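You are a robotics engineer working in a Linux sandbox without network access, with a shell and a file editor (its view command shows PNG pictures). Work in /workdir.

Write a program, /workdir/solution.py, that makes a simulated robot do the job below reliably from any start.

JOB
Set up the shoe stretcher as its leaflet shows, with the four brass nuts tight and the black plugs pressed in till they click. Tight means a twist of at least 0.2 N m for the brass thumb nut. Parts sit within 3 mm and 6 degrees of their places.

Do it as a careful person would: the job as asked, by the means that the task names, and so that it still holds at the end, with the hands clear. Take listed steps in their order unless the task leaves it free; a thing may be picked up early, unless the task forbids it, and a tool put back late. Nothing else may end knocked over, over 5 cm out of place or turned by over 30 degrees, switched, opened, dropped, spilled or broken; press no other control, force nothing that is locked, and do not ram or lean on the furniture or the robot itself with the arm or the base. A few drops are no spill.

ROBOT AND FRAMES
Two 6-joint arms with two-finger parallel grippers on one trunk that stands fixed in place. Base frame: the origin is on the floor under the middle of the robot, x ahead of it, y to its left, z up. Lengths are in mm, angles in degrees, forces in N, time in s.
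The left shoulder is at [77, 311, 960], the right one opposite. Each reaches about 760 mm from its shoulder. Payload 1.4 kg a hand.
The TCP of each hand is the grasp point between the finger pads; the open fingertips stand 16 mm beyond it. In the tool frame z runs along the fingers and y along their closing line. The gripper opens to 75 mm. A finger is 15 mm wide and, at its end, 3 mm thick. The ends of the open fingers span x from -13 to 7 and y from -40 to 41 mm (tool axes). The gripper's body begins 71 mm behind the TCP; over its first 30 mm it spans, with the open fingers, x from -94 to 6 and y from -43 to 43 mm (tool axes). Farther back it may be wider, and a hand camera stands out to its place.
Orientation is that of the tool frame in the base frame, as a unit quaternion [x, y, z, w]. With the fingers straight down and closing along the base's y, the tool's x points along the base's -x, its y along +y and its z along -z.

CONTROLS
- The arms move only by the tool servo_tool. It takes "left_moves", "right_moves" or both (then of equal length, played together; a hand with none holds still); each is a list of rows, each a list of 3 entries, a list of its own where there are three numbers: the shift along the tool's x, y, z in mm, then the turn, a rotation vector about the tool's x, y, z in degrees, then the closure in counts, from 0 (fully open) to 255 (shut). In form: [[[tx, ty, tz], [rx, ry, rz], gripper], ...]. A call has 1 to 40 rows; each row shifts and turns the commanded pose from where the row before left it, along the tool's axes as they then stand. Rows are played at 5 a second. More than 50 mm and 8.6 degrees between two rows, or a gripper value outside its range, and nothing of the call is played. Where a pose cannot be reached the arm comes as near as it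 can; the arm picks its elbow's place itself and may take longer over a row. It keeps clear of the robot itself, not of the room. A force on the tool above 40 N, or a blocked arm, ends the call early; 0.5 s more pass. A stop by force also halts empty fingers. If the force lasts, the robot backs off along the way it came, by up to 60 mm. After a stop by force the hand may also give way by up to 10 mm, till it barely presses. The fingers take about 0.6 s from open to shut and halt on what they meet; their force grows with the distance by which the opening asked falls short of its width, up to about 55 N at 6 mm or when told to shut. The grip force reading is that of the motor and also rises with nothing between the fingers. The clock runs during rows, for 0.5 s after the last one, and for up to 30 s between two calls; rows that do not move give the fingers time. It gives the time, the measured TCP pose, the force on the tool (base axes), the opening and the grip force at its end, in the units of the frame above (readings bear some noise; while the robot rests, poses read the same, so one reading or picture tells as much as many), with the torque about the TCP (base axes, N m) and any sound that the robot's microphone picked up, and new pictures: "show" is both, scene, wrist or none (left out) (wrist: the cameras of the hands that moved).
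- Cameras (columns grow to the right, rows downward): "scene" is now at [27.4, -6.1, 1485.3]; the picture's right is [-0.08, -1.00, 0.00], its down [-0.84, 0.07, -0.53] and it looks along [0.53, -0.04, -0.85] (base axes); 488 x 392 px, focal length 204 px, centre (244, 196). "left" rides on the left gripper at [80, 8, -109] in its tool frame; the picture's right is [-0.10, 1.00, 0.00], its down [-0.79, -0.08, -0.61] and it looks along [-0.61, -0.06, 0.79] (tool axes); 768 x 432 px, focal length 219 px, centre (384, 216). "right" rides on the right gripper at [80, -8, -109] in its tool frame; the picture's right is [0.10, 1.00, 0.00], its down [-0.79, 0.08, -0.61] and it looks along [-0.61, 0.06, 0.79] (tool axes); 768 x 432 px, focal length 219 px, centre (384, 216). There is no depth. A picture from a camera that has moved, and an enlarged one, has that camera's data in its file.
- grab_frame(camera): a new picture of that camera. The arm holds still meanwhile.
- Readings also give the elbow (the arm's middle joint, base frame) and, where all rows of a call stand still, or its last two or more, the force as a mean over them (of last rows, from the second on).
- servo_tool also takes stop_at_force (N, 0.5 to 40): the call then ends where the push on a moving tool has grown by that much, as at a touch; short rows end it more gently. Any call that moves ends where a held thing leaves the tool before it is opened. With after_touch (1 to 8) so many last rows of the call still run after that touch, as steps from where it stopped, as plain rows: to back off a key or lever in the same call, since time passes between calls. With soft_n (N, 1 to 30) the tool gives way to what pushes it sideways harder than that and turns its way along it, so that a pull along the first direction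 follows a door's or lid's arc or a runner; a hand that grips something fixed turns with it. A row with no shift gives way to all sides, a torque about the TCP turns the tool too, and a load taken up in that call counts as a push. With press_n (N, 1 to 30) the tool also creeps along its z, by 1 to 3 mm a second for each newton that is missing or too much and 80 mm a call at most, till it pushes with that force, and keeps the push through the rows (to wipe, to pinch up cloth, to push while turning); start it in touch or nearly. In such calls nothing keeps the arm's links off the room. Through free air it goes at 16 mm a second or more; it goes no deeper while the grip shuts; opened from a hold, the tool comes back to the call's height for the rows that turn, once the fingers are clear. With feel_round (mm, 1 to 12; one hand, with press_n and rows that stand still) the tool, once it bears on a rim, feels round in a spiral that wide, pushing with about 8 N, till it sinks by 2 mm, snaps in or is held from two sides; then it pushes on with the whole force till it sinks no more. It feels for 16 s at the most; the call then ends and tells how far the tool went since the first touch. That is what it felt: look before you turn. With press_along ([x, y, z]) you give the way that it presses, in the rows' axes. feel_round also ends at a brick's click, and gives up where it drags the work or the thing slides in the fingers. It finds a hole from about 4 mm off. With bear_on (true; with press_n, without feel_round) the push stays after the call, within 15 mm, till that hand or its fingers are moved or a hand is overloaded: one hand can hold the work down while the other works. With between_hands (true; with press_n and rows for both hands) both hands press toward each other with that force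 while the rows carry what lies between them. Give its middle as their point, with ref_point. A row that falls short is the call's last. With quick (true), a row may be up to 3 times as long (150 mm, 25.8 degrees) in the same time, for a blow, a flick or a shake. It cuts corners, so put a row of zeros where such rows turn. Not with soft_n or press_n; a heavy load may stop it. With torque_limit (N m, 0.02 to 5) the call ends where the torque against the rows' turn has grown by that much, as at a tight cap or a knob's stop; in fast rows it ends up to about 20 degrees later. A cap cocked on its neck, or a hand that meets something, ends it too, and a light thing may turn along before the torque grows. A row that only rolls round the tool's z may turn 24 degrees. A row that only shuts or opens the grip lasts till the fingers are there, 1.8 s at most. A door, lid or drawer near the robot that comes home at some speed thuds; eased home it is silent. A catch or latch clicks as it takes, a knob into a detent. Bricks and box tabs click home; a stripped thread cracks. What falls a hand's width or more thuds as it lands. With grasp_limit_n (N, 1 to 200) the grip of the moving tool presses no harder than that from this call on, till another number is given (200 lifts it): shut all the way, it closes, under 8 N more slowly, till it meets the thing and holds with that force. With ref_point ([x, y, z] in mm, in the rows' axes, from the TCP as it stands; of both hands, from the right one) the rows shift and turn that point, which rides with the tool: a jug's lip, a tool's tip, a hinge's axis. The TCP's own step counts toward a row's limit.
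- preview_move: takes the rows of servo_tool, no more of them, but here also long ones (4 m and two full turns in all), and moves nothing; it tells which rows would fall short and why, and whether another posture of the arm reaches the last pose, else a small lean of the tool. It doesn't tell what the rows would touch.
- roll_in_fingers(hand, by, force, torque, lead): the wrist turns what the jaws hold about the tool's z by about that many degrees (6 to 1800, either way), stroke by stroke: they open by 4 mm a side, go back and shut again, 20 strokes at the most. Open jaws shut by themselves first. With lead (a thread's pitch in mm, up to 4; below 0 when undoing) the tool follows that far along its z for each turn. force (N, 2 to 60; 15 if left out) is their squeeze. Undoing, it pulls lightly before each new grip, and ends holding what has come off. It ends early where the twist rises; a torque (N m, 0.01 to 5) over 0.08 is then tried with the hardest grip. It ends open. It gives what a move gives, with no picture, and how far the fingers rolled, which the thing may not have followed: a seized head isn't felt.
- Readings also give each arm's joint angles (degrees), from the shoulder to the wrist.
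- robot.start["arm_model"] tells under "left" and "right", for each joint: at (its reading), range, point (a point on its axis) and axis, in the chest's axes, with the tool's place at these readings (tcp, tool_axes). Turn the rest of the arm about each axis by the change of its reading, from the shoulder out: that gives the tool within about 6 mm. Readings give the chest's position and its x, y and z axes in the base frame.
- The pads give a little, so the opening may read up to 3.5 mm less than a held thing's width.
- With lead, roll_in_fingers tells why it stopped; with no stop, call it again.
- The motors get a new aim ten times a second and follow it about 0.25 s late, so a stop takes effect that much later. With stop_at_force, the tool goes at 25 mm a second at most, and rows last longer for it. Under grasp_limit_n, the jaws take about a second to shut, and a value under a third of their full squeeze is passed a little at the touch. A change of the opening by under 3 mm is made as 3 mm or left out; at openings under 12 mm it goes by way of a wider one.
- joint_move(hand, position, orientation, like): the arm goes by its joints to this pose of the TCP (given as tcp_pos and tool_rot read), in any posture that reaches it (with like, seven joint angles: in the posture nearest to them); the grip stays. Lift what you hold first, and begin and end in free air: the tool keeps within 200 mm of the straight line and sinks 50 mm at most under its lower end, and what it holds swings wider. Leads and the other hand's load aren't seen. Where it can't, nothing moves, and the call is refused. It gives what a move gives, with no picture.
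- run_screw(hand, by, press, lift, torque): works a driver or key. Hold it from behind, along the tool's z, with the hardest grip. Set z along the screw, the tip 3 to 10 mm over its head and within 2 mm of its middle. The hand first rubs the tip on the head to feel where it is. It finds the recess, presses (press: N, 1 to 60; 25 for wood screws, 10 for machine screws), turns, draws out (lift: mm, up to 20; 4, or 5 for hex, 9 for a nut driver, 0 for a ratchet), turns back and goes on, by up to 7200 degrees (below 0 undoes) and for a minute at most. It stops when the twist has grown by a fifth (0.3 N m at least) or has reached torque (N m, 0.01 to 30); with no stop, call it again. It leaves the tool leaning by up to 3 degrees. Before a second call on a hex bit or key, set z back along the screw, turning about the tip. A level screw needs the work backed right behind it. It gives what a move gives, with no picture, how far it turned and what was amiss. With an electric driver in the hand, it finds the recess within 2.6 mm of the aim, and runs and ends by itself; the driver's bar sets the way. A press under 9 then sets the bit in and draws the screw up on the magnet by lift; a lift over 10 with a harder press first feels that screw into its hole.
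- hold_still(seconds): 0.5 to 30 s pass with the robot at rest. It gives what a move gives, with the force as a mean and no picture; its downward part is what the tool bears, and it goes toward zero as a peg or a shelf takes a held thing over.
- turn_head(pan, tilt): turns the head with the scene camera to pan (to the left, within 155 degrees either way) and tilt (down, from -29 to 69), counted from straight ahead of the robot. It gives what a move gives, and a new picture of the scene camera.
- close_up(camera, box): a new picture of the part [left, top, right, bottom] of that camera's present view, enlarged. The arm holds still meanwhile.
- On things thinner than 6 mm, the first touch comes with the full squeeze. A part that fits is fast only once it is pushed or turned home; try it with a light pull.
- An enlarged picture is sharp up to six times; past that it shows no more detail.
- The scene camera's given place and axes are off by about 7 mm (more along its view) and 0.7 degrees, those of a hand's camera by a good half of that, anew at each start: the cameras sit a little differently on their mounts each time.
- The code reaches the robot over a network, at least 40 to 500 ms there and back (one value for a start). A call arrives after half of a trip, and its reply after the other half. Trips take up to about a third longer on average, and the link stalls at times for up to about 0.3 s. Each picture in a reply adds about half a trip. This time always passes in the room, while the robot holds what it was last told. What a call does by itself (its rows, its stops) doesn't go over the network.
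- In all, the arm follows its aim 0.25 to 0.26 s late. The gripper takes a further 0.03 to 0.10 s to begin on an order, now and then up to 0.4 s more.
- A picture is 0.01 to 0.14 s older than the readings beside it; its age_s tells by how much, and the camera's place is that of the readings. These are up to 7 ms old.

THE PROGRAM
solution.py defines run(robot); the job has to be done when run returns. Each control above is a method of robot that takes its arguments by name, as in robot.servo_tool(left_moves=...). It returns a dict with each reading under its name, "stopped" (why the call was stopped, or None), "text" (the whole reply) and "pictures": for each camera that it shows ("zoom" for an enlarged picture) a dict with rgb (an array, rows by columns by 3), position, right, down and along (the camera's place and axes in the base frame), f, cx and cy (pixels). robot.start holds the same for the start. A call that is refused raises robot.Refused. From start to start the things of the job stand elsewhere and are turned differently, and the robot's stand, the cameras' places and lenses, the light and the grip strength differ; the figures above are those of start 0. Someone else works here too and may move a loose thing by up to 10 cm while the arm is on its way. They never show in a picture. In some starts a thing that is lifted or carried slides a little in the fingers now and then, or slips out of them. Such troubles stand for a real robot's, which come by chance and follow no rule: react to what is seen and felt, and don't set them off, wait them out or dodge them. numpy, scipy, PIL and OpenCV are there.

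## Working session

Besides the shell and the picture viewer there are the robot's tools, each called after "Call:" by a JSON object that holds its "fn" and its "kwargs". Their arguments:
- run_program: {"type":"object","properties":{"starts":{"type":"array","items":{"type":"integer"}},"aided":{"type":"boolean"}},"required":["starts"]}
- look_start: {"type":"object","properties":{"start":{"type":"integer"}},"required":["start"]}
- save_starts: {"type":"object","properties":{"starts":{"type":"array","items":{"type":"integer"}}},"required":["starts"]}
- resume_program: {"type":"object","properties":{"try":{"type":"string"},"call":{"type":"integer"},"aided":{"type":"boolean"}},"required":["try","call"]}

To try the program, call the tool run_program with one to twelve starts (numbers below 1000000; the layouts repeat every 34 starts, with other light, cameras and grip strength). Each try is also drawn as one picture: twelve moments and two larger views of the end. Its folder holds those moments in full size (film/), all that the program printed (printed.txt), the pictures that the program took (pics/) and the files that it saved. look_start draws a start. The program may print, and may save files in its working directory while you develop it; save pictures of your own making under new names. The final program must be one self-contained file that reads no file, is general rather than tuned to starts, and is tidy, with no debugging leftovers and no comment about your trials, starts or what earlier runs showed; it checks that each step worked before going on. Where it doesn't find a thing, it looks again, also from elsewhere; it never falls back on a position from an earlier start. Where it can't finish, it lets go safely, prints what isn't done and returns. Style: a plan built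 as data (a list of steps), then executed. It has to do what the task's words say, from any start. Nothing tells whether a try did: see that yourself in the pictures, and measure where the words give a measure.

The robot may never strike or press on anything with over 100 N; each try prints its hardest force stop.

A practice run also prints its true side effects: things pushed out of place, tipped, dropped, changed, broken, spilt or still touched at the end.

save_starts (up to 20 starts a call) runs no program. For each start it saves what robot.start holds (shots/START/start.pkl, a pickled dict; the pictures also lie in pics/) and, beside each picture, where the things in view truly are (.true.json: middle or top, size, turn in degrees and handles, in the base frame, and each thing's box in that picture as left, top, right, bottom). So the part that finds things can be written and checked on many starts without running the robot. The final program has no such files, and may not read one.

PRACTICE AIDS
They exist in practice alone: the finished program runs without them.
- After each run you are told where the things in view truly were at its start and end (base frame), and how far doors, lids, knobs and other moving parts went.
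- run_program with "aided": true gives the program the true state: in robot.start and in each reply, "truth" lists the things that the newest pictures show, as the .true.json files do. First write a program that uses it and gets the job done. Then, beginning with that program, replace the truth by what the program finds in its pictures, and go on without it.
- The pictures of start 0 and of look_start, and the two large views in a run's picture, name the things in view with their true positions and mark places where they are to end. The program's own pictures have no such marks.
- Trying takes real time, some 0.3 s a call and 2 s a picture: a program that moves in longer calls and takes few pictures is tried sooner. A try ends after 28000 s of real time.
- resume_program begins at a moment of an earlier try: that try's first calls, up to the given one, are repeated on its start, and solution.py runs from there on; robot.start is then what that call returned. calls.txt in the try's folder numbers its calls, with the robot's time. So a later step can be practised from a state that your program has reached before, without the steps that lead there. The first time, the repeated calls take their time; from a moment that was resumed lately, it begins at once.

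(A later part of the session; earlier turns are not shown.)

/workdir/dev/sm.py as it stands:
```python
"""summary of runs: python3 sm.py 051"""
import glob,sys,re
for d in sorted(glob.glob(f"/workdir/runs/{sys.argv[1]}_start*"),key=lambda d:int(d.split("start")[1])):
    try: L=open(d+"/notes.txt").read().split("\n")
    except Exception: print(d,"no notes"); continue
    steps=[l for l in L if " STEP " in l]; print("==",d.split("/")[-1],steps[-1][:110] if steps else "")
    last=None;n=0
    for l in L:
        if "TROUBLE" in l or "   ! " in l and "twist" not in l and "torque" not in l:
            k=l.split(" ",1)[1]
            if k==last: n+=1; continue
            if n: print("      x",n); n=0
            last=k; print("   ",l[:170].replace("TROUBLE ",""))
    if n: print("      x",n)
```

Call:
{"fn": "run_program", "kwargs": {"starts": [46,48,49,50,51,52,53,54,55,56,57,58]}}

```text
start 46: the program ran to its end; ended at 2917 s after 1042 calls; force stops 0; side effects: none; picture: runs/071_start46/film.png
truly, at the start (base frame, mm): left outer toe half middle [610.0, 278.0, 753.0], turned -70.0 degrees; left inner toe half middle [580.0, 186.0, 753.0], turned -88.0 degrees; spreader wedge middle [755.0, 434.0, 753.0], turned -108.0 degrees; instep block middle [673.0, 409.0, 750.0], turned -94.0 degrees; heel riser middle [349.0, 185.0, 746.0], turned 8.0 degrees; heel block middle [407.0, 298.0, 757.0], turned -95.0 degrees; right outer toe half middle [597.0, -205.0, 753.0], turned -90.0 degrees; right inner toe half middle [602.0, -123.0, 753.0], turned -99.0 degrees; spreader wedge middle [540.0, -330.0, 753.0], turned -155.0 degrees; instep block middle [755.0, -268.0, 750.0], turned 165.0 degrees; heel riser middle [423.0, -130.0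, 746.0], turned -106.0 degrees; heel block middle [454.0, -232.0, 757.0], turned -91.0 degrees; pressure plug middle [437.0, 164.0, 749.0], turned -121.0 degrees; pressure plug middle [494.0, 314.0, 749.0], turned 58.0 degrees; brass thumb nut middle [330.0, 339.0, 747.0], turned 130.0 degrees; brass thumb nut middle [532.0, 424.0, 747.0], turned 14.0 degrees
truly, at the end (base frame, mm): left outer toe half middle [578.0, 121.0, 771.0], turned -90.0 degrees; left inner toe half middle [581.0, 72.0, 771.0], turned -90.0 degrees; spreader wedge middle [526.0, -36.0, 771.0], turned -89.0 degrees; instep block middle [530.0, 96.0, 794.0], turned -93.0 degrees; heel riser middle [426.0, 96.0, 764.0], turned -91.0 degrees; heel block middle [427.0, 96.0, 787.0], turned -93.0 degrees; right outer toe half middle [578.0, -61.0, 771.0], turned -90.0 degrees; right inner toe half middle [581.0, -12.0, 771.0], turned -90.0 degrees; spreader wedge middle [526.0, 96.0, 771.0], turned -91.0 degrees; instep block middle [530.0, -36.0, 794.0], turned -90.0 degrees; heel riser middle [426.0, -37.0, 764.0], turned -90.0 degrees; heel block middle [426.0, -36.0, 787.0], turned -90.0 degrees; pressure plug middle [581.0, 125.0, 786.0], turned 101.0 degrees; pressure plug middle [588.0, 69.0, 786.0], turned 119.0 degrees; brass thumb nut middle [516.0, 96.0, 811.0], turned -169.0 degrees; brass thumb nut middle [416.0, 96.0, 811.0], turned -15.0 degrees
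DONE

start 48: the program ran to its end; ended at 623 s after 273 calls; force stops 0; side effects: none; picture: runs/071_start48/film.png
truly, at the start (base frame, mm): left outer toe half middle [451.0, 312.0, 753.0], turned -86.0 degrees; left inner toe half middle [420.0, 224.0, 753.0], turned -95.0 degrees; spreader wedge middle [309.0, 206.0, 753.0], turned 170.0 degrees; instep block middle [587.0, 372.0, 750.0], turned -81.0 degrees; heel riser middle [208.0, 191.0, 746.0], turned 162.0 degrees; heel block middle [313.0, 300.0, 757.0], turned -96.0 degrees; right outer toe half middle [444.0, -234.0, 753.0], turned -90.0 degrees; right inner toe half middle [442.0, -168.0, 753.0], turned -89.0 degrees; spreader wedge middle [260.0, -266.0, 753.0], turned -108.0 degrees; instep block middle [580.0, -323.0, 750.0], turned -3.0 degrees; heel riser middle [311.0, -165.0, 746.0], turned -11.0 degrees; heel block middle [214.0, -187.0, 757.0], turned -92.0 degrees; pressure plug middle [214.0, 310.0, 749.0], turned 118.0 degrees; pressure plug middle [515.0, 439.0, 749.0], turned 168.0 degrees; brass thumb nut middle [357.0, 453.0, 747.0], turned 36.0 degrees; brass thumb nut middle [203.0, 492.0, 747.0], turned 105.0 degrees
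truly, at the end (base frame, mm): left outer toe half middle [451.0, 312.0, 753.0], turned -86.0 degrees; left inner toe half middle [420.0, 224.0, 753.0], turned -95.0 degrees; spreader wedge middle [310.0, 213.0, 753.0], turned 165.0 degrees; instep block middle [587.0, 372.0, 750.0], turned -81.0 degrees; heel riser middle [161.0, 162.0, 746.0], turned 58.0 degrees; heel block middle [313.0, 300.0, 757.0], turned -96.0 degrees; right outer toe half middle [444.0, -234.0, 753.0], turned -90.0 degrees; right inner toe half middle [442.0, -168.0, 753.0], turned -89.0 degrees; spreader wedge middle [260.0, -266.0, 753.0], turned -108.0 degrees; instep block middle [580.0, -323.0, 750.0], turned -3.0 degrees; heel riser middle [275.0, 96.0, 764.0], turned -90.0 degrees; heel block middle [214.0, -187.0, 757.0], turned -92.0 degrees; pressure plug middle [214.0, 310.0, 749.0], turned 118.0 degrees; pressure plug middle [515.0, 439.0, 749.0], turned 168.0 degrees; brass thumb nut middle [357.0, 453.0, 747.0], turned 36.0 degrees; brass thumb nut middle [203.0, 492.0, 747.0], turned 105.0 degrees
fit the heel riser (right stretcher): stopped in row 7 (left hand): the held thing left the tool; the commanded pose is now the measured one
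fit the heel riser (right stretcher): no way to grip the heel riser was found
fit the heel riser (right stretcher): no way to grip the heel riser was found
fit the heel riser (right stretcher): the heel riser is not seen where it was
fit the heel riser (right stretcher): the heel riser is not seen where it was
fit the heel riser (right stretcher): the arm did not get to its place
fit the heel riser (right stretcher): the arm did not get to its place
fit the heel riser (right stretcher): the arm did not get to its place
fit the heel riser (right stretcher): the arm did not get to its place
fit the heel riser (right stretcher): the arm did not get to its place
fit the heel riser (right stretcher): the arm did not get to its place
fit the heel riser (right stretcher): the arm did not get to its place
FAILED 6 fit the heel riser (right stretcher)

start 49: the program ran to its end; ended at 2513 s after 964 calls; force stops 0; side effects: none; picture: runs/071_start49/film.png
truly, at the start (base frame, mm): left outer toe half middle [531.0, 154.0, 753.0], turned -94.0 degrees; left inner toe half middle [530.0, 88.0, 753.0], turned -91.0 degrees; spreader wedge middle [282.0, 175.0, 753.0], turned 176.0 degrees; instep block middle [681.0, 225.0, 750.0], turned -54.0 degrees; heel riser middle [397.0, 91.0, 746.0], turned -87.0 degrees; heel block middle [283.0, 42.0, 757.0], turned -27.0 degrees; right outer toe half middle [588.0, -343.0, 753.0], turned -94.0 degrees; right inner toe half middle [538.0, -221.0, 753.0], turned -86.0 degrees; spreader wedge middle [291.0, -433.0, 753.0], turned 63.0 degrees; instep block middle [744.0, -390.0, 750.0], turned 6.0 degrees; heel riser middle [384.0, -249.0, 746.0], turned -122.0 degrees; heel block middle [410.0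, -352.0, 757.0], turned -85.0 degrees; pressure plug middle [359.0, 164.0, 749.0], turned -177.0 degrees; pressure plug middle [509.0, 246.0, 749.0], turned 98.0 degrees; brass thumb nut middle [377.0, 216.0, 747.0], turned 104.0 degrees; brass thumb nut middle [311.0, 320.0, 747.0], turned 151.0 degrees
truly, at the end (base frame, mm): left outer toe half middle [527.0, 21.0, 771.0], turned -90.0 degrees; left inner toe half middle [530.0, -27.0, 771.0], turned -90.0 degrees; spreader wedge middle [475.0, -136.0, 771.0], turned -90.0 degrees; instep block middle [480.0, -4.0, 794.0], turned -92.0 degrees; heel riser middle [376.0, -136.0, 764.0], turned -91.0 degrees; heel block middle [376.0, -4.0, 787.0], turned -92.0 degrees; right outer toe half middle [527.0, -161.0, 771.0], turned -90.0 degrees; right inner toe half middle [530.0, -113.0, 771.0], turned -90.0 degrees; spreader wedge middle [476.0, -4.0, 771.0], turned -91.0 degrees; instep block middle [480.0, -136.0, 794.0], turned -90.0 degrees; heel riser middle [376.0, -4.0, 764.0], turned -90.0 degrees; heel block middle [377.0, -136.0, 787.0], turned -93.0 degrees; pressure plug middle [537.0, -30.0, 786.0], turned 124.0 degrees; pressure plug middle [530.0, 25.0, 786.0], turned 161.0 degrees; brass thumb nut middle [466.0, -4.0, 811.0], turned 56.0 degrees; brass thumb nut middle [366.0, -136.0, 811.0], turned 116.0 degrees
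DONE

start 50: the program ran to its end; ended at 2351 s after 907 calls; force stops 0; side effects: none; picture: runs/071_start50/film.png
truly, at the start (base frame, mm): left outer toe half middle [494.0, 294.0, 753.0], turned -90.0 degrees; left inner toe half middle [496.0, 221.0, 753.0], turned -86.0 degrees; spreader wedge middle [447.0, 382.0, 753.0], turned 84.0 degrees; instep block middle [598.0, 412.0, 750.0], turned -41.0 degrees; heel riser middle [357.0, 250.0, 746.0], turned -80.0 degrees; heel block middle [255.0, 223.0, 757.0], turned 77.0 degrees; right outer toe half middle [419.0, -256.0, 753.0], turned -100.0 degrees; right inner toe half middle [513.0, -151.0, 753.0], turned -98.0 degrees; spreader wedge middle [538.0, -294.0, 753.0], turned 67.0 degrees; instep block middle [645.0, -247.0, 750.0], turned 172.0 degrees; heel riser middle [352.0, -147.0, 746.0], turned -61.0 degrees; heel block middle [277.0, -246.0, 757.0], turned 104.0 degrees; pressure plug middle [273.0, 330.0, 749.0], turned 180.0 degrees; pressure plug middle [257.0, 104.0, 749.0], turned 61.0 degrees; brass thumb nut middle [459.0, 436.0, 747.0], turned -89.0 degrees; brass thumb nut middle [236.0, 444.0, 747.0], turned -143.0 degrees
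truly, at the end (base frame, mm): left outer toe half middle [478.0, 121.0, 771.0], turned -90.0 degrees; left inner toe half middle [481.0, 73.0, 771.0], turned -90.0 degrees; spreader wedge middle [425.0, 96.0, 771.0], turned -90.0 degrees; instep block middle [430.0, 96.0, 794.0], turned -90.0 degrees; heel riser middle [327.0, 96.0, 764.0], turned -90.0 degrees; heel block middle [327.0, 96.0, 787.0], turned -89.0 degrees; right outer toe half middle [478.0, -61.0, 771.0], turned -90.0 degrees; right inner toe half middle [481.0, -12.0, 771.0], turned -90.0 degrees; spreader wedge middle [425.0, -37.0, 771.0], turned -90.0 degrees; instep block middle [431.0, -36.0, 794.0], turned -91.0 degrees; heel riser middle [326.0, -36.0, 764.0], turned -90.0 degrees; heel block middle [326.0, -36.0, 787.0], turned -91.0 degrees; pressure plug middle [480.0, -65.0, 786.0], turned -147.0 degrees; brass thumb nut middle [316.0, -36.0, 811.0], turned -47.0 degrees; brass thumb nut middle [316.0, 96.0, 811.0], turned -95.0 degrees; pressure plug middle [488.0, -10.0, 786.0], turned -139.0 degrees
DONE

start 51: the program ran to its end; ended at 2707 s after 938 calls; force stops 0; side effects: none; picture: runs/071_start51/film.png
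truly, at the start (base frame, mm): left outer toe half middle [535.0, 201.0, 753.0], turned -93.0 degrees; left inner toe half middle [511.0, 79.0, 753.0], turned -100.0 degrees; spreader wedge middle [255.0, 362.0, 753.0], turned 4.0 degrees; instep block middle [589.0, 281.0, 750.0], turned 103.0 degrees; heel riser middle [358.0, 109.0, 746.0], turned -71.0 degrees; heel block middle [681.0, 241.0, 757.0], turned 16.0 degrees; right outer toe half middle [502.0, -338.0, 753.0], turned -91.0 degrees; right inner toe half middle [531.0, -241.0, 753.0], turned -65.0 degrees; spreader wedge middle [437.0, -416.0, 753.0], turned 76.0 degrees; instep block middle [547.0, -440.0, 750.0], turned 20.0 degrees; heel riser middle [361.0, -255.0, 746.0], turned -102.0 degrees; heel block middle [361.0, -347.0, 757.0], turned -95.0 degrees; pressure plug middle [276.0, 82.0, 749.0], turned 65.0 degrees; pressure plug middle [491.0, 274.0, 749.0], turned -123.0 degrees; brass thumb nut middle [244.0, -177.0, 747.0], turned 69.0 degrees; brass thumb nut middle [315.0, 187.0, 747.0], turned 161.0 degrees
truly, at the end (base frame, mm): left outer toe half middle [478.0, 21.0, 771.0], turned -90.0 degrees; left inner toe half middle [480.0, -27.0, 771.0], turned -90.0 degrees; spreader wedge middle [426.0, -137.0, 771.0], turned -90.0 degrees; instep block middle [431.0, -4.0, 794.0], turned -93.0 degrees; heel riser middle [325.0, -3.0, 764.0], turned -90.0 degrees; heel block middle [327.0, -137.0, 787.0], turned -90.0 degrees; right outer toe half middle [478.0, -161.0, 771.0], turned -90.0 degrees; right inner toe half middle [480.0, -113.0, 771.0], turned -90.0 degrees; spreader wedge middle [425.0, -4.0, 771.0], turned -91.0 degrees; instep block middle [431.0, -136.0, 794.0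], turned -91.0 degrees; heel riser middle [326.0, -136.0, 764.0], turned -90.0 degrees; heel block middle [325.0, -4.0, 787.0], turned -90.0 degrees; pressure plug middle [481.0, 25.0, 786.0], turned 71.0 degrees; pressure plug middle [488.0, -30.0, 786.0], turned 63.0 degrees; brass thumb nut middle [316.0, -4.0, 811.0], turned 70.0 degrees; brass thumb nut middle [416.0, -4.0, 811.0], turned -84.0 degrees
DONE

start 52: the program ran to its end; ended at 2453 s after 899 calls; force stops 0; side effects: none; picture: runs/071_start52/film.png
truly, at the start (base frame, mm): left outer toe half middle [485.0, 334.0, 753.0], turned -95.0 degrees; left inner toe half middle [447.0, 240.0, 753.0], turned -101.0 degrees; instep block middle [440.0, 452.0, 750.0], turned -27.0 degrees; heel riser middle [252.0, 250.0, 746.0], turned -84.0 degrees; heel block middle [250.0, 470.0, 757.0], turned 4.0 degrees; right outer toe half middle [513.0, -177.0, 753.0], turned -95.0 degrees; right inner toe half middle [486.0, -69.0, 753.0], turned -91.0 degrees; spreader wedge middle [469.0, -244.0, 753.0], turned -106.0 degrees; instep block middle [655.0, -230.0, 750.0], turned -68.0 degrees; heel riser middle [349.0, -115.0, 746.0], turned 178.0 degrees; heel block middle [348.0, -207.0, 757.0], turned -83.0 degrees; pressure plug middle [366.0, 351.0, 749.0], turned -16.0 degrees; pressure plug middle [536.0, 467.0, 749.0], turned -42.0 degrees; brass thumb nut middle [301.0, 356.0, 747.0], turned -15.0 degrees; brass thumb nut middle [328.0, 491.0, 747.0], turned -101.0 degrees; pressure plug middle [250.0, -309.0, 749.0], turned -108.0 degrees
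truly, at the end (base frame, mm): left outer toe half middle [477.0, 171.0, 771.0], turned -90.0 degrees; left inner toe half middle [481.0, 123.0, 771.0], turned -90.0 degrees; spreader wedge middle [426.0, 14.0, 771.0], turned -90.0 degrees; instep block middle [431.0, 146.0, 794.0], turned -90.0 degrees; heel riser middle [326.0, 15.0, 764.0], turned -90.0 degrees; heel block middle [327.0, 146.0, 787.0], turned -90.0 degrees; right outer toe half middle [478.0, -11.0, 771.0], turned -90.0 degrees; right inner toe half middle [481.0, 38.0, 771.0], turned -90.0 degrees; spreader wedge middle [426.0, 147.0, 771.0], turned -90.0 degrees; instep block middle [431.0, 14.0, 794.0], turned -91.0 degrees; heel riser middle [326.0, 146.0, 764.0], turned -91.0 degrees; heel block middle [326.0, 14.0, 787.0], turned -91.0 degrees; pressure plug middle [489.0, 41.0, 786.0], turned -73.0 degrees; brass thumb nut middle [416.0, 146.0, 811.0], turned -116.0 degrees; brass thumb nut middle [316.0, 146.0, 811.0], turned -153.0 degrees; pressure plug middle [488.0, 120.0, 786.0], turned -138.0 degrees
DONE

start 53: the program ran to its end; ended at 2386 s after 911 calls; force stops 0; side effects: none; picture: runs/071_start53/film.png
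truly, at the start (base frame, mm): left outer toe half middle [500.0, 191.0, 753.0], turned -91.0 degrees; left inner toe half middle [500.0, 118.0, 753.0], turned -97.0 degrees; spreader wedge middle [269.0, 345.0, 753.0], turned 65.0 degrees; instep block middle [667.0, 320.0, 750.0], turned -85.0 degrees; heel riser middle [359.0, 107.0, 746.0], turned 95.0 degrees; heel block middle [356.0, 197.0, 757.0], turned -83.0 degrees; right outer toe half middle [496.0, -295.0, 753.0], turned -87.0 degrees; right inner toe half middle [499.0, -228.0, 753.0], turned -92.0 degrees; spreader wedge middle [472.0, -389.0, 753.0], turned 96.0 degrees; instep block middle [646.0, -350.0, 750.0], turned 176.0 degrees; heel riser middle [341.0, -232.0, 746.0], turned -76.0 degrees; heel block middle [351.0, -346.0, 757.0], turned -82.0 degrees; pressure plug middle [231.0, 178.0, 749.0], turned 166.0 degrees; pressure plug middle [276.0, 236.0, 749.0], turned -172.0 degrees; brass thumb nut middle [256.0, 39.0, 747.0], turned -107.0 degrees; brass thumb nut middle [424.0, 291.0, 747.0], turned 32.0 degrees
truly, at the end (base frame, mm): left outer toe half middle [478.0, 21.0, 771.0], turned -90.0 degrees; left inner toe half middle [481.0, -27.0, 771.0], turned -90.0 degrees; spreader wedge middle [425.0, -3.0, 771.0], turned -90.0 degrees; instep block middle [430.0, -3.0, 794.0], turned -90.0 degrees; heel riser middle [325.0, -3.0, 764.0], turned -90.0 degrees; heel block middle [325.0, -4.0, 787.0], turned -90.0 degrees; right outer toe half middle [478.0, -160.0, 771.0], turned -90.0 degrees; right inner toe half middle [481.0, -113.0, 771.0], turned -90.0 degrees; spreader wedge middle [425.0, -136.0, 771.0], turned -91.0 degrees; instep block middle [430.0, -136.0, 794.0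], turned -90.0 degrees; heel riser middle [326.0, -136.0, 764.0], turned -90.0 degrees; heel block middle [326.0, -136.0, 787.0], turned -91.0 degrees; pressure plug middle [489.0, -29.0, 786.0], turned 69.0 degrees; pressure plug middle [481.0, 25.0, 786.0], turned 159.0 degrees; brass thumb nut middle [316.0, -4.0, 811.0], turned 115.0 degrees; brass thumb nut middle [416.0, -4.0, 811.0], turned -51.0 degrees
DONE

start 54: the program ran to its end; ended at 2987 s after 1278 calls; force stops 0; side effects: none; picture: runs/071_start54/film.png
truly, at the start (base frame, mm): left outer toe half middle [491.0, 291.0, 753.0], turned -86.0 degrees; left inner toe half middle [481.0, 199.0, 753.0], turned -75.0 degrees; spreader wedge middle [570.0, 360.0, 753.0], turned -31.0 degrees; instep block middle [319.0, 448.0, 750.0], turned 2.0 degrees; heel riser middle [324.0, 210.0, 746.0], turned -167.0 degrees; heel block middle [353.0, 308.0, 757.0], turned -91.0 degrees; right outer toe half middle [504.0, -236.0, 753.0], turned -93.0 degrees; right inner toe half middle [500.0, -153.0, 753.0], turned -94.0 degrees; spreader wedge middle [260.0, -261.0, 753.0], turned 76.0 degrees; instep block middle [465.0, -336.0, 750.0], turned -79.0 degrees; heel riser middle [342.0, -162.0, 746.0], turned -106.0 degrees; heel block middle [219.0, -20.0, 757.0], turned -14.0 degrees; pressure plug middle [252.0, 156.0, 749.0], turned 150.0 degrees; pressure plug middle [516.0, 381.0, 749.0], turned 123.0 degrees; brass thumb nut middle [245.0, 410.0, 747.0], turned -55.0 degrees; brass thumb nut middle [254.0, 258.0, 747.0], turned 65.0 degrees
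truly, at the end (base frame, mm): left outer toe half middle [478.0, 121.0, 771.0], turned -90.0 degrees; left inner toe half middle [481.0, 72.0, 771.0], turned -90.0 degrees; spreader wedge middle [426.0, 96.0, 771.0], turned -90.0 degrees; instep block middle [430.0, 96.0, 794.0], turned -90.0 degrees; heel riser middle [325.0, -35.0, 764.0], turned -90.0 degrees; heel block middle [325.0, 96.0, 787.0], turned -90.0 degrees; right outer toe half middle [478.0, -60.0, 771.0], turned -90.0 degrees; right inner toe half middle [481.0, -13.0, 771.0], turned -90.0 degrees; spreader wedge middle [425.0, -35.0, 771.0], turned -90.0 degrees; instep block middle [429.0, -36.0, 794.0], turned -91.0 degrees; heel riser middle [326.0, 96.0, 764.0], turned -89.0 degrees; heel block middle [326.0, -36.0, 787.0], turned -91.0 degrees; pressure plug middle [489.0, -10.0, 786.0], turned 173.0 degrees; brass thumb nut middle [416.0, -36.0, 811.0], turned -163.0 degrees; brass thumb nut middle [416.0, 96.0, 811.0], turned -170.0 degrees; pressure plug middle [481.0, -64.0, 786.0], turned -125.0 degrees
fit the heel riser (left stretcher): the heel riser could not be held the right way
fit the heel riser (left stretcher): stopped in row 7 (right hand): the held thing left the tool; the commanded pose is now the measured one
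fit the heel riser (right stretcher): stopped in row 7 (left hand): the held thing left the tool; the commanded pose is now the measured one
fit the inner toe half (left stretcher): stopped in row 5 (left hand): the held thing left the tool; the commanded pose is now the measured one
slip a nut over the instep post (right stretcher): stopped in row 23 (right hand): the held thing left the tool; the commanded pose is now the measured one
slip a nut over the instep post (right stretcher): the nut is not seen where it was
slip a nut over the heel post (right stretcher): stopped in row 6 (right hand): the held thing left the tool; the commanded pose is now the measured one
DONE

start 55: the program ran to its end; ended at 2389 s after 908 calls; force stops 0; side effects: none; picture: runs/071_start55/film.png
truly, at the start (base frame, mm): left outer toe half middle [412.0, 160.0, 753.0], turned -96.0 degrees; left inner toe half middle [452.0, 57.0, 753.0], turned -81.0 degrees; spreader wedge middle [305.0, 293.0, 753.0], turned 155.0 degrees; instep block middle [488.0, 236.0, 750.0], turned -90.0 degrees; heel riser middle [214.0, 148.0, 746.0], turned 163.0 degrees; heel block middle [302.0, 50.0, 757.0], turned -85.0 degrees; right outer toe half middle [434.0, -384.0, 753.0], turned -95.0 degrees; right inner toe half middle [442.0, -314.0, 753.0], turned -89.0 degrees; spreader wedge middle [415.0, -460.0, 753.0], turned 106.0 degrees; instep block middle [617.0, -395.0, 750.0], turned 136.0 degrees; heel riser middle [279.0, -300.0, 746.0], turned -75.0 degrees; heel block middle [306.0, -400.0, 757.0], turned -5.0 degrees; pressure plug middle [637.0, 211.0, 749.0], turned -40.0 degrees; pressure plug middle [392.0, 281.0, 749.0], turned 163.0 degrees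; brass thumb nut middle [197.0, -20.0, 747.0], turned 35.0 degrees; brass thumb nut middle [463.0, 304.0, 747.0], turned 57.0 degrees
truly, at the end (base frame, mm): left outer toe half middle [428.0, -29.0, 771.0], turned -90.0 degrees; left inner toe half middle [430.0, -78.0, 771.0], turned -90.0 degrees; spreader wedge middle [375.0, -186.0, 771.0], turned -90.0 degrees; instep block middle [380.0, -54.0, 794.0], turned -92.0 degrees; heel riser middle [276.0, -186.0, 764.0], turned -91.0 degrees; heel block middle [276.0, -54.0, 787.0], turned -93.0 degrees; right outer toe half middle [428.0, -210.0, 771.0], turned -90.0 degrees; right inner toe half middle [431.0, -162.0, 771.0], turned -90.0 degrees; instep block middle [381.0, -186.0, 794.0], turned -91.0 degrees; heel riser middle [276.0, -54.0, 764.0], turned -90.0 degrees; heel block middle [276.0, -186.0, 787.0], turned -90.0 degrees; pressure plug middle [431.0, -214.0, 786.0], turned -124.0 degrees; pressure plug middle [439.0, -159.0, 786.0], turned -119.0 degrees; brass thumb nut middle [266.0, -186.0, 811.0], turned 13.0 degrees; brass thumb nut middle [266.0, -54.0, 811.0], turned 146.0 degrees; brass thumb nut middle [366.0, -186.0, 811.0], turned -159.0 degrees
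fit the spreader wedge (right stretcher): stopped in row 8 (right hand): the held thing left the tool; the commanded pose is now the measured one
DONE

start 56: the program ran to its end; ended at 2755 s after 1092 calls; force stops 1, the hardest at 40 N; side effects: none; picture: runs/071_start56/film.png
truly, at the start (base frame, mm): left outer toe half middle [555.0, 224.0, 753.0], turned -116.0 degrees; left inner toe half middle [510.0, 113.0, 753.0], turned -89.0 degrees; spreader wedge middle [707.0, 276.0, 753.0], turned 169.0 degrees; instep block middle [572.0, 340.0, 750.0], turned 65.0 degrees; heel riser middle [333.0, 161.0, 746.0], turned 153.0 degrees; heel block middle [290.0, 295.0, 757.0], turned -155.0 degrees; right outer toe half middle [539.0, -346.0, 753.0], turned -91.0 degrees; right inner toe half middle [552.0, -248.0, 753.0], turned -78.0 degrees; spreader wedge middle [297.0, -332.0, 753.0], turned 68.0 degrees; instep block middle [495.0, -425.0, 750.0], turned -88.0 degrees; heel riser middle [318.0, -229.0, 746.0], turned -17.0 degrees; heel block middle [408.0, -321.0, 757.0], turned 175.0 degrees; pressure plug middle [666.0, 392.0, 749.0], turned -139.0 degrees; pressure plug middle [413.0, 333.0, 749.0], turned -37.0 degrees; brass thumb nut middle [296.0, 65.0, 747.0], turned 2.0 degrees; brass thumb nut middle [460.0, 372.0, 747.0], turned 77.0 degrees
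truly, at the end (base frame, mm): left outer toe half middle [527.0, 21.0, 771.0], turned -90.0 degrees; left inner toe half middle [530.0, -28.0, 771.0], turned -90.0 degrees; spreader wedge middle [475.0, -136.0, 771.0], turned -90.0 degrees; instep block middle [481.0, -136.0, 794.0], turned -94.0 degrees; heel riser middle [375.0, -4.0, 764.0], turned -90.0 degrees; heel block middle [377.0, -4.0, 787.0], turned -90.0 degrees; right outer toe half middle [528.0, -161.0, 771.0], turned -90.0 degrees; right inner toe half middle [531.0, -112.0, 771.0], turned -90.0 degrees; instep block middle [481.0, -3.0, 794.0], turned -90.0 degrees; heel riser middle [375.0, -136.0, 764.0], turned -90.0 degrees; heel block middle [377.0, -136.0, 787.0], turned -90.0 degrees; pressure plug middle [531.0, -165.0, 786.0], turned 86.0 degrees; brass thumb nut middle [466.0, -4.0, 811.0], turned -128.0 degrees; brass thumb nut middle [366.0, -4.0, 811.0], turned -173.0 degrees; pressure plug middle [539.0, -110.0, 786.0], turned -122.0 degrees; brass thumb nut middle [366.0, -136.0, 811.0], turned 49.0 degrees
DONE

start 57: the program ran to its end; ended at 2603 s after 1042 calls; force stops 0; side effects: none; picture: runs/071_start57/film.png
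truly, at the start (base frame, mm): left outer toe half middle [548.0, 350.0, 753.0], turned -97.0 degrees; left inner toe half middle [556.0, 255.0, 753.0], turned -100.0 degrees; spreader wedge middle [527.0, 494.0, 753.0], turned 77.0 degrees; instep block middle [712.0, 421.0, 750.0], turned -81.0 degrees; heel riser middle [408.0, 248.0, 746.0], turned 80.0 degrees; heel block middle [286.0, 450.0, 757.0], turned 167.0 degrees; right outer toe half middle [472.0, -187.0, 753.0], turned -84.0 degrees; right inner toe half middle [540.0, -93.0, 753.0], turned -95.0 degrees; spreader wedge middle [291.0, -266.0, 753.0], turned -14.0 degrees; instep block middle [776.0, -215.0, 750.0], turned -120.0 degrees; heel riser middle [322.0, -83.0, 746.0], turned -100.0 degrees; heel block middle [549.0, -288.0, 757.0], turned -173.0 degrees; pressure plug middle [671.0, 362.0, 749.0], turned 61.0 degrees; pressure plug middle [385.0, 364.0, 749.0], turned 170.0 degrees; brass thumb nut middle [313.0, 232.0, 747.0], turned -179.0 degrees; brass thumb nut middle [438.0, 342.0, 747.0], turned -84.0 degrees
truly, at the end (base frame, mm): left outer toe half middle [527.0, 170.0, 771.0], turned -90.0 degrees; left inner toe half middle [531.0, 122.0, 771.0], turned -90.0 degrees; spreader wedge middle [475.0, 146.0, 771.0], turned -90.0 degrees; instep block middle [480.0, 146.0, 794.0], turned -91.0 degrees; heel riser middle [376.0, 146.0, 764.0], turned -90.0 degrees; heel block middle [376.0, 14.0, 787.0], turned -90.0 degrees; right outer toe half middle [527.0, -11.0, 771.0], turned -90.0 degrees; right inner toe half middle [531.0, 38.0, 771.0], turned -90.0 degrees; instep block middle [480.0, 14.0, 794.0], turned -90.0 degrees; heel riser middle [376.0, 15.0, 764.0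], turned -90.0 degrees; heel block middle [377.0, 146.0, 787.0], turned -89.0 degrees; pressure plug middle [538.0, 41.0, 786.0], turned -116.0 degrees; pressure plug middle [539.0, 120.0, 786.0], turned 84.0 degrees; brass thumb nut middle [466.0, 146.0, 811.0], turned 141.0 degrees; brass thumb nut middle [366.0, 146.0, 811.0], turned -143.0 degrees; pressure plug middle [529.0, 174.0, 786.0], turned -161.0 degrees
stand a plug in the outer toe half (left stretcher): the hand did not get to its place
DONE

start 58: the program ran to its end; ended at 2964 s after 1040 calls; force stops 0; side effects: none; picture: runs/071_start58/film.png
truly, at the start (base frame, mm): left outer toe half middle [541.0, 167.0, 753.0], turned -85.0 degrees; left inner toe half middle [597.0, 56.0, 753.0], turned -102.0 degrees; spreader wedge middle [588.0, 261.0, 753.0], turned 162.0 degrees; instep block middle [747.0, 240.0, 750.0], turned 140.0 degrees; heel riser middle [454.0, 55.0, 746.0], turned -84.0 degrees; heel block middle [366.0, 151.0, 757.0], turned 4.0 degrees; right outer toe half middle [611.0, -361.0, 753.0], turned -86.0 degrees; right inner toe half middle [588.0, -286.0, 753.0], turned -94.0 degrees; spreader wedge middle [547.0, -510.0, 753.0], turned -40.0 degrees; instep block middle [323.0, -485.0, 750.0], turned 30.0 degrees; heel riser middle [364.0, -313.0, 746.0], turned 68.0 degrees; heel block middle [462.0, -385.0, 757.0], turned -89.0 degrees; pressure plug middle [332.0, 39.0, 749.0], turned -99.0 degrees; pressure plug middle [376.0, 300.0, 749.0], turned -138.0 degrees; brass thumb nut middle [381.0, 74.0, 747.0], turned -157.0 degrees; brass thumb nut middle [328.0, -107.0, 747.0], turned -116.0 degrees
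truly, at the end (base frame, mm): left outer toe half middle [578.0, -29.0, 771.0], turned -90.0 degrees; left inner toe half middle [580.0, -77.0, 771.0], turned -90.0 degrees; spreader wedge middle [526.0, -186.0, 771.0], turned -90.0 degrees; instep block middle [530.0, -186.0, 794.0], turned -90.0 degrees; heel riser middle [427.0, -54.0, 764.0], turned -90.0 degrees; heel block middle [427.0, -54.0, 787.0], turned -90.0 degrees; right outer toe half middle [577.0, -210.0, 771.0], turned -90.0 degrees; right inner toe half middle [580.0, -162.0, 771.0], turned -90.0 degrees; spreader wedge middle [526.0, -54.0, 771.0], turned -90.0 degrees; instep block middle [530.0, -54.0, 794.0], turned -90.0 degrees; heel riser middle [425.0, -186.0, 764.0], turned -90.0 degrees; heel block middle [426.0, -186.0, 787.0], turned -91.0 degrees; pressure plug middle [587.0, -79.0, 786.0], turned 94.0 degrees; pressure plug middle [581.0, -25.0, 786.0], turned -177.0 degrees; brass thumb nut middle [516.0, -54.0, 811.0], turned 169.0 degrees; brass thumb nut middle [516.0, -186.0, 811.0], turned -14.0 degrees
DONE
```

```bash
cd /workdir; python3 dev/sm.py 071 | cut -c1-150; grep -v "sink\|rival\| held \| down \|peck\| plate \|CHECK" runs/071_start48/notes.txt | cut -c1-170 | head -90
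```

```text
== 071_start46 1041 STEP 33 tighten the heel nut (right stretcher) True clock 2907 cpu 0
== 071_start48 272 STEP 6 fit the heel riser (right stretcher) False clock 615 cpu 72
    93    ! servo_tool stopped in row 7 (left hand): the held thing left the tool; the commanded pose is now the measured one
    95 fit the heel riser (right stretcher) stopped in row 7 (left hand): the held thing left the tool; the commanded pose is now the measured one
    122 fit the heel riser (right stretcher) no way to grip the heel riser was found
      x 1
    131 fit the heel riser (right stretcher) the heel riser is not seen where it was
      x 1
    194 fit the heel riser (right stretcher) the arm did not get to its place
      x 6
== 071_start49 963 STEP 33 tighten the heel nut (right stretcher) True clock 2504 cpu 1
== 071_start50 906 STEP 33 tighten the heel nut (right stretcher) True clock 2345 cpu 0
== 071_start51 937 STEP 33 tighten the heel nut (right stretcher) True clock 2698 cpu 1
== 071_start52 897 STEP 33 tighten the heel nut (right stretcher) True clock 2443 cpu 0
== 071_start53 910 STEP 33 tighten the heel nut (right stretcher) True clock 2377 cpu 0
== 071_start54 1277 STEP 33 tighten the heel nut (right stretcher) True clock 2980 cpu 1
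    153 fit the heel riser (left stretcher) the heel riser could not be held the right way
    204    ! servo_tool stopped in row 7 (right hand): the held thing left the tool; the commanded pose is now the measured one
    206 fit the heel riser (left stretcher) stopped in row 7 (right hand): the held thing left the tool; the commanded pose is now the measured one
    342    ! servo_tool stopped in row 7 (left hand): the held thing left the tool; the commanded pose is now the measured one
    344 fit the heel riser (right stretcher) stopped in row 7 (left hand): the held thing left the tool; the commanded pose is now the measured one
    456    ! servo_tool stopped in row 5 (left hand): the held thing left the tool; the commanded pose is now the measured one
    458 fit the inner toe half (left stretcher) stopped in row 5 (left hand): the held thing left the tool; the commanded pose is now the measured one
    942    ! servo_tool stopped in row 23 (right hand): the held thing left the tool; the commanded pose is now the measured one
    944 slip a nut over the instep post (right stretcher) stopped in row 23 (right hand): the held thing left the tool; the commanded pose is now the 
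    973 slip a nut over the instep post (right stretcher) the nut is not seen where it was
    1182    ! servo_tool stopped in row 6 (right hand): the held thing left the tool; the commanded pose is now the measured one
    1184 slip a nut over the heel post (right stretcher) stopped in row 6 (right hand): the held thing left the tool; the commanded pose is now the me
== 071_start55 907 STEP 33 tighten the heel nut (right stretcher) True clock 2381 cpu 1
    156    ! servo_tool stopped in row 8 (right hand): the held thing left the tool; the commanded pose is now the measured one
    158 fit the spreader wedge (right stretcher) stopped in row 8 (right hand): the held thing left the tool; the commanded pose is now the measured o
== 071_start56 1091 STEP 33 tighten the heel nut (right stretcher) True clock 2747 cpu 1
    145    ! servo_tool stopped in row 1 (left hand): the force on the tool passed its limit at 40 N (the readings are from after the stop); the comma
== 071_start57 1040 STEP 33 tighten the heel nut (right stretcher) True clock 2594 cpu 1
    466 stand a plug in the outer toe half (left stretcher) the hand did not get to its place
    1029    ! servo_tool stopped in row 24 (right hand): the held thing left the tool; the commanded pose is now the measured one
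== 071_start58 1039 STEP 33 tighten the heel nut (right stretcher) True clock 2956 cpu 1
27 STEP 1 calibrate the left hand True clock 72 cpu 2
43 STEP 2 calibrate the right hand True clock 110 cpu 2
45 STEP 3 look for hidden parts True clock 114 cpu 0
45 STEP 4 rake in what lies out of reach True clock 114 cpu 0
45 route heel riser right 0.90 None True
48 loose heel riser 1.00 1.00 6.32 0.00 [ 0.6 -0.3 -0.1]
48 route heel riser right 0.90 None True
53 gripped 57.00 58.00
55 fit cost 0.45
70 fitted heel riser 0.81 0.31 223.41 [-1.7  0.2  2.3  0.3 -0.1 -0.1]
70 STEP 5 fit the heel riser (left stretcher) True clock 165 cpu 2
70 route heel riser left 14.54 [31.8 31.8  0. ] None
74 loose heel riser 1.00 1.00 5.78 0.00 [ 1.2 -0.8 -0.1]
74 route heel riser left 14.37 [31.8 31.8  0. ] None
80 drag from [-1.2  0.8  0.2] [1.1 2.2 6.7]
81 dragged None [30.2 30.1 -0.2] [-5.4 -2.2  5.8]
82 route heel riser left 4.09 None True
86 loose heel riser 1.00 1.00 6.38 0.00 [-0.4 -2.4 -2.5]
86 route heel riser left 3.99 None True
90 gripped 57.10 58.00
92 fit cost 3.15
107 newcomers lost [-68.2 178.3]
116 route heel riser left inf None True
116 in the way []
120 loose heel riser 1.00 1.00 5.71 0.00 [ 1.2 -1.7  0.1]
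120 route heel riser left inf None True
120 in the way []
122 loose heel riser 0.99 1.00 5.49 0.00 [-1.4  0.8  0.2]
122 TROUBLE fit the heel riser (right stretcher) no way to grip the heel riser was found
122 route heel riser left inf None True
122 in the way []
124 loose heel riser 1.00 1.00 2.15 0.00 [-0.8  1.5  0. ]
124 route heel riser left inf None True
124 in the way []
127 loose heel riser 1.00 1.00 2.11 0.00 [-0.8 -2.1  0. ]
127 TROUBLE fit the heel riser (right stretcher) no way to grip the heel riser was found
127 route heel riser left inf None True
127 in the way []
129 loose heel riser 1.00 1.00 1.65 0.00 [ 1.1  1.4 -0.3]
130 round [(0.59, 91, array([ 84.4, -59.8,  30.1]))]
131 loose heel riser 0.08 0.00 0.31 91.00 [ 2.   1.7 -5.4]
131 TROUBLE fit the heel riser (right stretcher) the heel riser is not seen where it was
142 newcomers [226. 580.] [ 288. -202.] lost [-128.8   71.4]
155 route heel riser left inf None True
155 in the way []
158 loose heel riser 0.96 0.75 2.68 0.00 [-2.9 -0.3  0.6]
158 route heel riser left inf None True
158 in the way []
161 loose heel riser 0.63 0.41 2.54 0.00 [ 3.8 -0.1 -0.4]
162 round []
162 TROUBLE fit the heel riser (right stretcher) the heel riser is not seen where it was
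173 newcomers [ 288. -202.] lost [-213.5  131.1]
177 route heel riser left inf None True
177 in the way []
179 loose heel riser 1.00 1.00 5.71 0.00 [ 1.7  1.4 -0.1]
179 route heel riser left 36.12 [35.  60.6  0. ] None
179 in the way []
183    + {'left hand out of reach, approached as far as the arm can': "row 31 (row 31: the arm would meet the robot's body; short by 18.0 mm and 0.0 degrees)"}
185 travel missed [-20.2 -43.8 -33.5   0.4   0.1  -0.6]
187    + {'left hand out of reach, approached as far as the arm can': "row 8 (row 8: the arm would meet the robot's body; short by 17.0 mm and 0.0 degrees)"}
189 travel missed [-19.4 -44.  -31.9   0.1  -0.   -0.6]
191    + {'left hand out of reach, approached as far as the arm can': "row 8 (row 8: the arm would meet the robot's body; short by 19.0 mm and 1.0 degrees)"}
193 travel missed [-20.3 -44.5 -32.8   0.2  -0.   -0.3]
194 TROUBLE fit the heel riser (right stretcher) the arm did not get to its place
194 route heel riser left 39.12 [35.  60.6  0. ] None
194 in the way []
196    + {'left hand out of reach, approached as far as the arm can': "row 8 (row 8: the arm would meet the robot's body; short by 19.0 mm and 0.0 degrees)"}
198 travel missed [-20.4 -44.6 -32.4   0.4   0.2  -0.3]
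200    + {'left hand out of reach, approached as far as the arm can': "row 8 (row 8: the arm would meet the robot's body; short by 18.0 mm and 1.0 degrees)"}
202 travel missed [-19.9 -44.7 -31.8   0.3   0.1  -0.3]
204    + {'left hand out of reach, approached as far as the arm can': "row 8 (row 8: the arm would meet the robot's body; short by 18.0 mm and 1.0 degrees)"}
206 travel missed [-20.2 -44.9 -32.7   0.3   0.1  -0.2]
207 TROUBLE fit the heel riser (right stretcher) the arm did not get to its place
207 route heel riser left 42.12 [35.  60.6  0. ] None
207 in the way []
209    + {'left hand out of reach, approached as far as the arm can': "row 8 (row 8: the arm would meet the robot's body; short by 18.0 mm and 0.0 degrees)"}
211 travel missed [-18.9 -45.  -31.4   0.5   0.1  -0.7]
213    + {'left hand out of reach, approached as far as the arm can': "row 8 (row 8: the arm would meet the robot's body; short by 19.0 mm and 0.0 degrees)"}
215 travel missed [-19.9 -44.7 -32.    0.3   0.1  -0.3]
217    + {'left hand out of reach, approached as far as the arm can': "row 8 (row 8: the arm would meet the robot's body; short by 18.0 mm and 0.0 degrees)"}
219 travel missed [-20.5 -44.2 -32.1   0.2   0.1  -0.1]
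220 TROUBLE fit the heel riser (right stretcher) the arm did not get to its place
220 route heel riser left 45.12 [35.  60.6  0. ] None
220 in the way []
222    + {'left hand out of reach, approached as far as the arm can': "row 8 (row 8: the arm would meet the robot's body; short by 19.0 mm and 0.0 degrees)"}
224 travel missed [-19.8 -45.2 -32.2   0.4   0.2  -0.4]
226    + {'left hand out of reach, approached as far as the arm can': "row 8 (row 8: the arm would meet the robot's body; short by 17.0 mm and 1.0 degrees)"}
228 travel missed [-20.3 -44.4 -31.9   0.2   0.2  -0.2]
230    + {'left hand out of reach, approached as far as the arm can': "row 8 (row 8: the arm would meet the robot's body; short by 19.0 mm and 0.0 degrees)"}
232 travel missed [-20.9 -45.  -32.3   0.5   0.3  -0.4]
```

```bash
cd /workdir; sed -n '/^86 /,/^116 /p' runs/071_start48/notes.txt | cut -c1-170; echo; sed -n '/^13[0-9] /,/^15[0-9] /p' runs/071_start56/notes.txt | cut -c1-220 | head -40; echo;  grep -A12 -B6 "^1029 " runs/071_start57/notes.txt | cut -c1-200;  grep -B22 -A3 "^466 TROU" runs/071_start57/notes.txt | cut -c1-200
```

```text
86 rival [151.]
86 loose heel riser 1.00 1.00 6.38 0.00 [-0.4 -2.4 -2.5]
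86 route heel riser left 3.99 None True
88 sink [ 0.3  2.7 -0.4] [0. 0. 0.]
89 sink [ 0.3  2.2 -1. ] [-1.3  0.7 -0.2]
90 gripped 57.10 58.00
92 held heel riser 1.00 1.00 [ 0.3  0.  -1.  -0.6 -0.1 -1.4]
92 held heel riser 1.00 1.00 [ 0.3  0.  -1.  -0.6 -0.1 -1.4]
92 held heel riser 1.00 1.00 [ 0.3  0.  -1.  -0.7 -0.1 -1.4]
92 fit cost 3.15
93    ! servo_tool stopped in row 7 (left hand): the held thing left the tool; the commanded pose is now the measured one
95 TROUBLE fit the heel riser (right stretcher) stopped in row 7 (left hand): the held thing left the tool; the commanded pose is now the measured one
107 newcomers lost [-68.2 178.3]
116 route heel riser left inf None True

130 route heel riser left 0.65 None True
133 rival [150.7]
133 loose heel riser 1.00 1.00 6.33 0.00 [-0.6 -0.2  0.2]
133 route heel riser left 0.65 None True
135 sink [ 1.5  0.5 -3.6] [0. 0. 0.]
137 sink [ 1.1  2.9 -2. ] [-0.1  0.9 -2. ]
138 sink [-0.9 -2.6  0. ] [-1.   1.5 -2.7]
139 gripped 56.90 58.00
141 held heel riser 1.00 1.00 [-0.6 -0.2  1.1 -0.1 -0.1 -0.5]
141 held heel riser 1.00 1.00 [-0.6 -0.2  1.1 -0.1 -0.1 -0.5]
141 held heel riser 1.00 1.00 [-0.6 -0.2  1.2 -0.1 -0.2 -0.5]
141 fit cost inf
141 set down 0.20 0.20 [-154.  208. -140.]
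144 laid [-0.1 -2.   3.2  0.2  0.1  0. ] [-0.8  1.8  8.8]
145    ! servo_tool stopped in row 1 (left hand): the force on the tool passed its limit at 40 N (the readings are from after the stop); the commanded pose is now the measured one
148 route heel riser left 0.65 None True
151 rival [147.5]

1017 stroke None 0.07 25.90
1019 back [ 0.4 -0.8 -0.1] [ 0.4 -2.3 -0. ]
1021 stroke None 0.08 25.50
1023 back [ 0.6 -0.5  1. ] [ 0.5 -2.6 -0. ]
1025 stroke None 0.11 25.50
1027 back [ 0.3 -0.9  0.3] [ 0.7 -2.7  0.3]
1029    ! servo_tool stopped in row 24 (right hand): the held thing left the tool; the commanded pose is now the measured one
1031 stroke stopped in row 24 (right hand): the held thing left the tool; the commanded pose is now the measured one -0.01 0.00
1033 back [ 0.4  1.3 -0.2] [ 0.8 -3.   0.4]
1035 wind 0.56
1036 wind 0.64
1040 fitted nut 1.00 1.00 113.17 [-0.5  0.4  0.9 -0.4 -0.8  0. ]
1040 STEP 33 tighten the heel nut (right stretcher) True clock 2594 cpu 1
1040 CHECKPOINT s33
436 push 8 [-0.5 -1.3  0.2] [ 1.  -0.1  7.8]
437 push 13 [-0.9 -1.1 -1.1] [-1.4  0.8 11.3]
438 push 17 [-1.7 -1.5 -2.7] [-3.7  2.5 15.5]
439    + {'heard': 'snap'}
439 push 20 [-2.5 -1.8 -4.3] [-1.4  1.3 19.1]
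441 STEP 16 press the inner plug till it clicks (right stretcher) True clock 890 cpu 1
441 CHECKPOINT s16
441 route plug right 8.85 None False
445 rival [99.7 41.5]
445 loose plug 1.00 1.00 6.20 0.00 [-0.9 -1.8  0. ]
445 route plug right 8.85 None False
447 sink [-0.5  2.5  5.4] [0. 0. 0.]
449 sink [-4.4 -2.  -1.4] [0.2 1.4 2.2]
451 sink [-1.8 -1.2 -0.9] [-1.3  1.2  1.7]
452 sink [-2.1 -1.7 -0.9] [-1.9  1.1  1.4]
454 sink [2.4 0.1 3.9] [-2.7  0.8  1.2]
456 sink [ 1.9 -0.5  2.3] [-2.   0.6  2.3]
458 sink [2.1 0.9 2.2] [-1.5  0.3  3. ]
460 sink [-2.  -2.3 -2.6] [-0.8  0.3  3.7]
462 sink [2.2 0.9 2.7] [-1.6 -0.1  2.9]
464 sink [2.3 0.9 3.7] [-0.9 -0.1  3.7]
466 sink [-3.7 -2.  -2.6] [-0.1 -0.1  4.8]
466 TROUBLE stand a plug in the outer toe half (left stretcher) the hand did not get to its place
467 route plug right 8.85 None False
470 rival [100.   61.6]
470 loose plug 1.00 1.00 5.20 0.00 [-0.8 -1.3  1.5]
```

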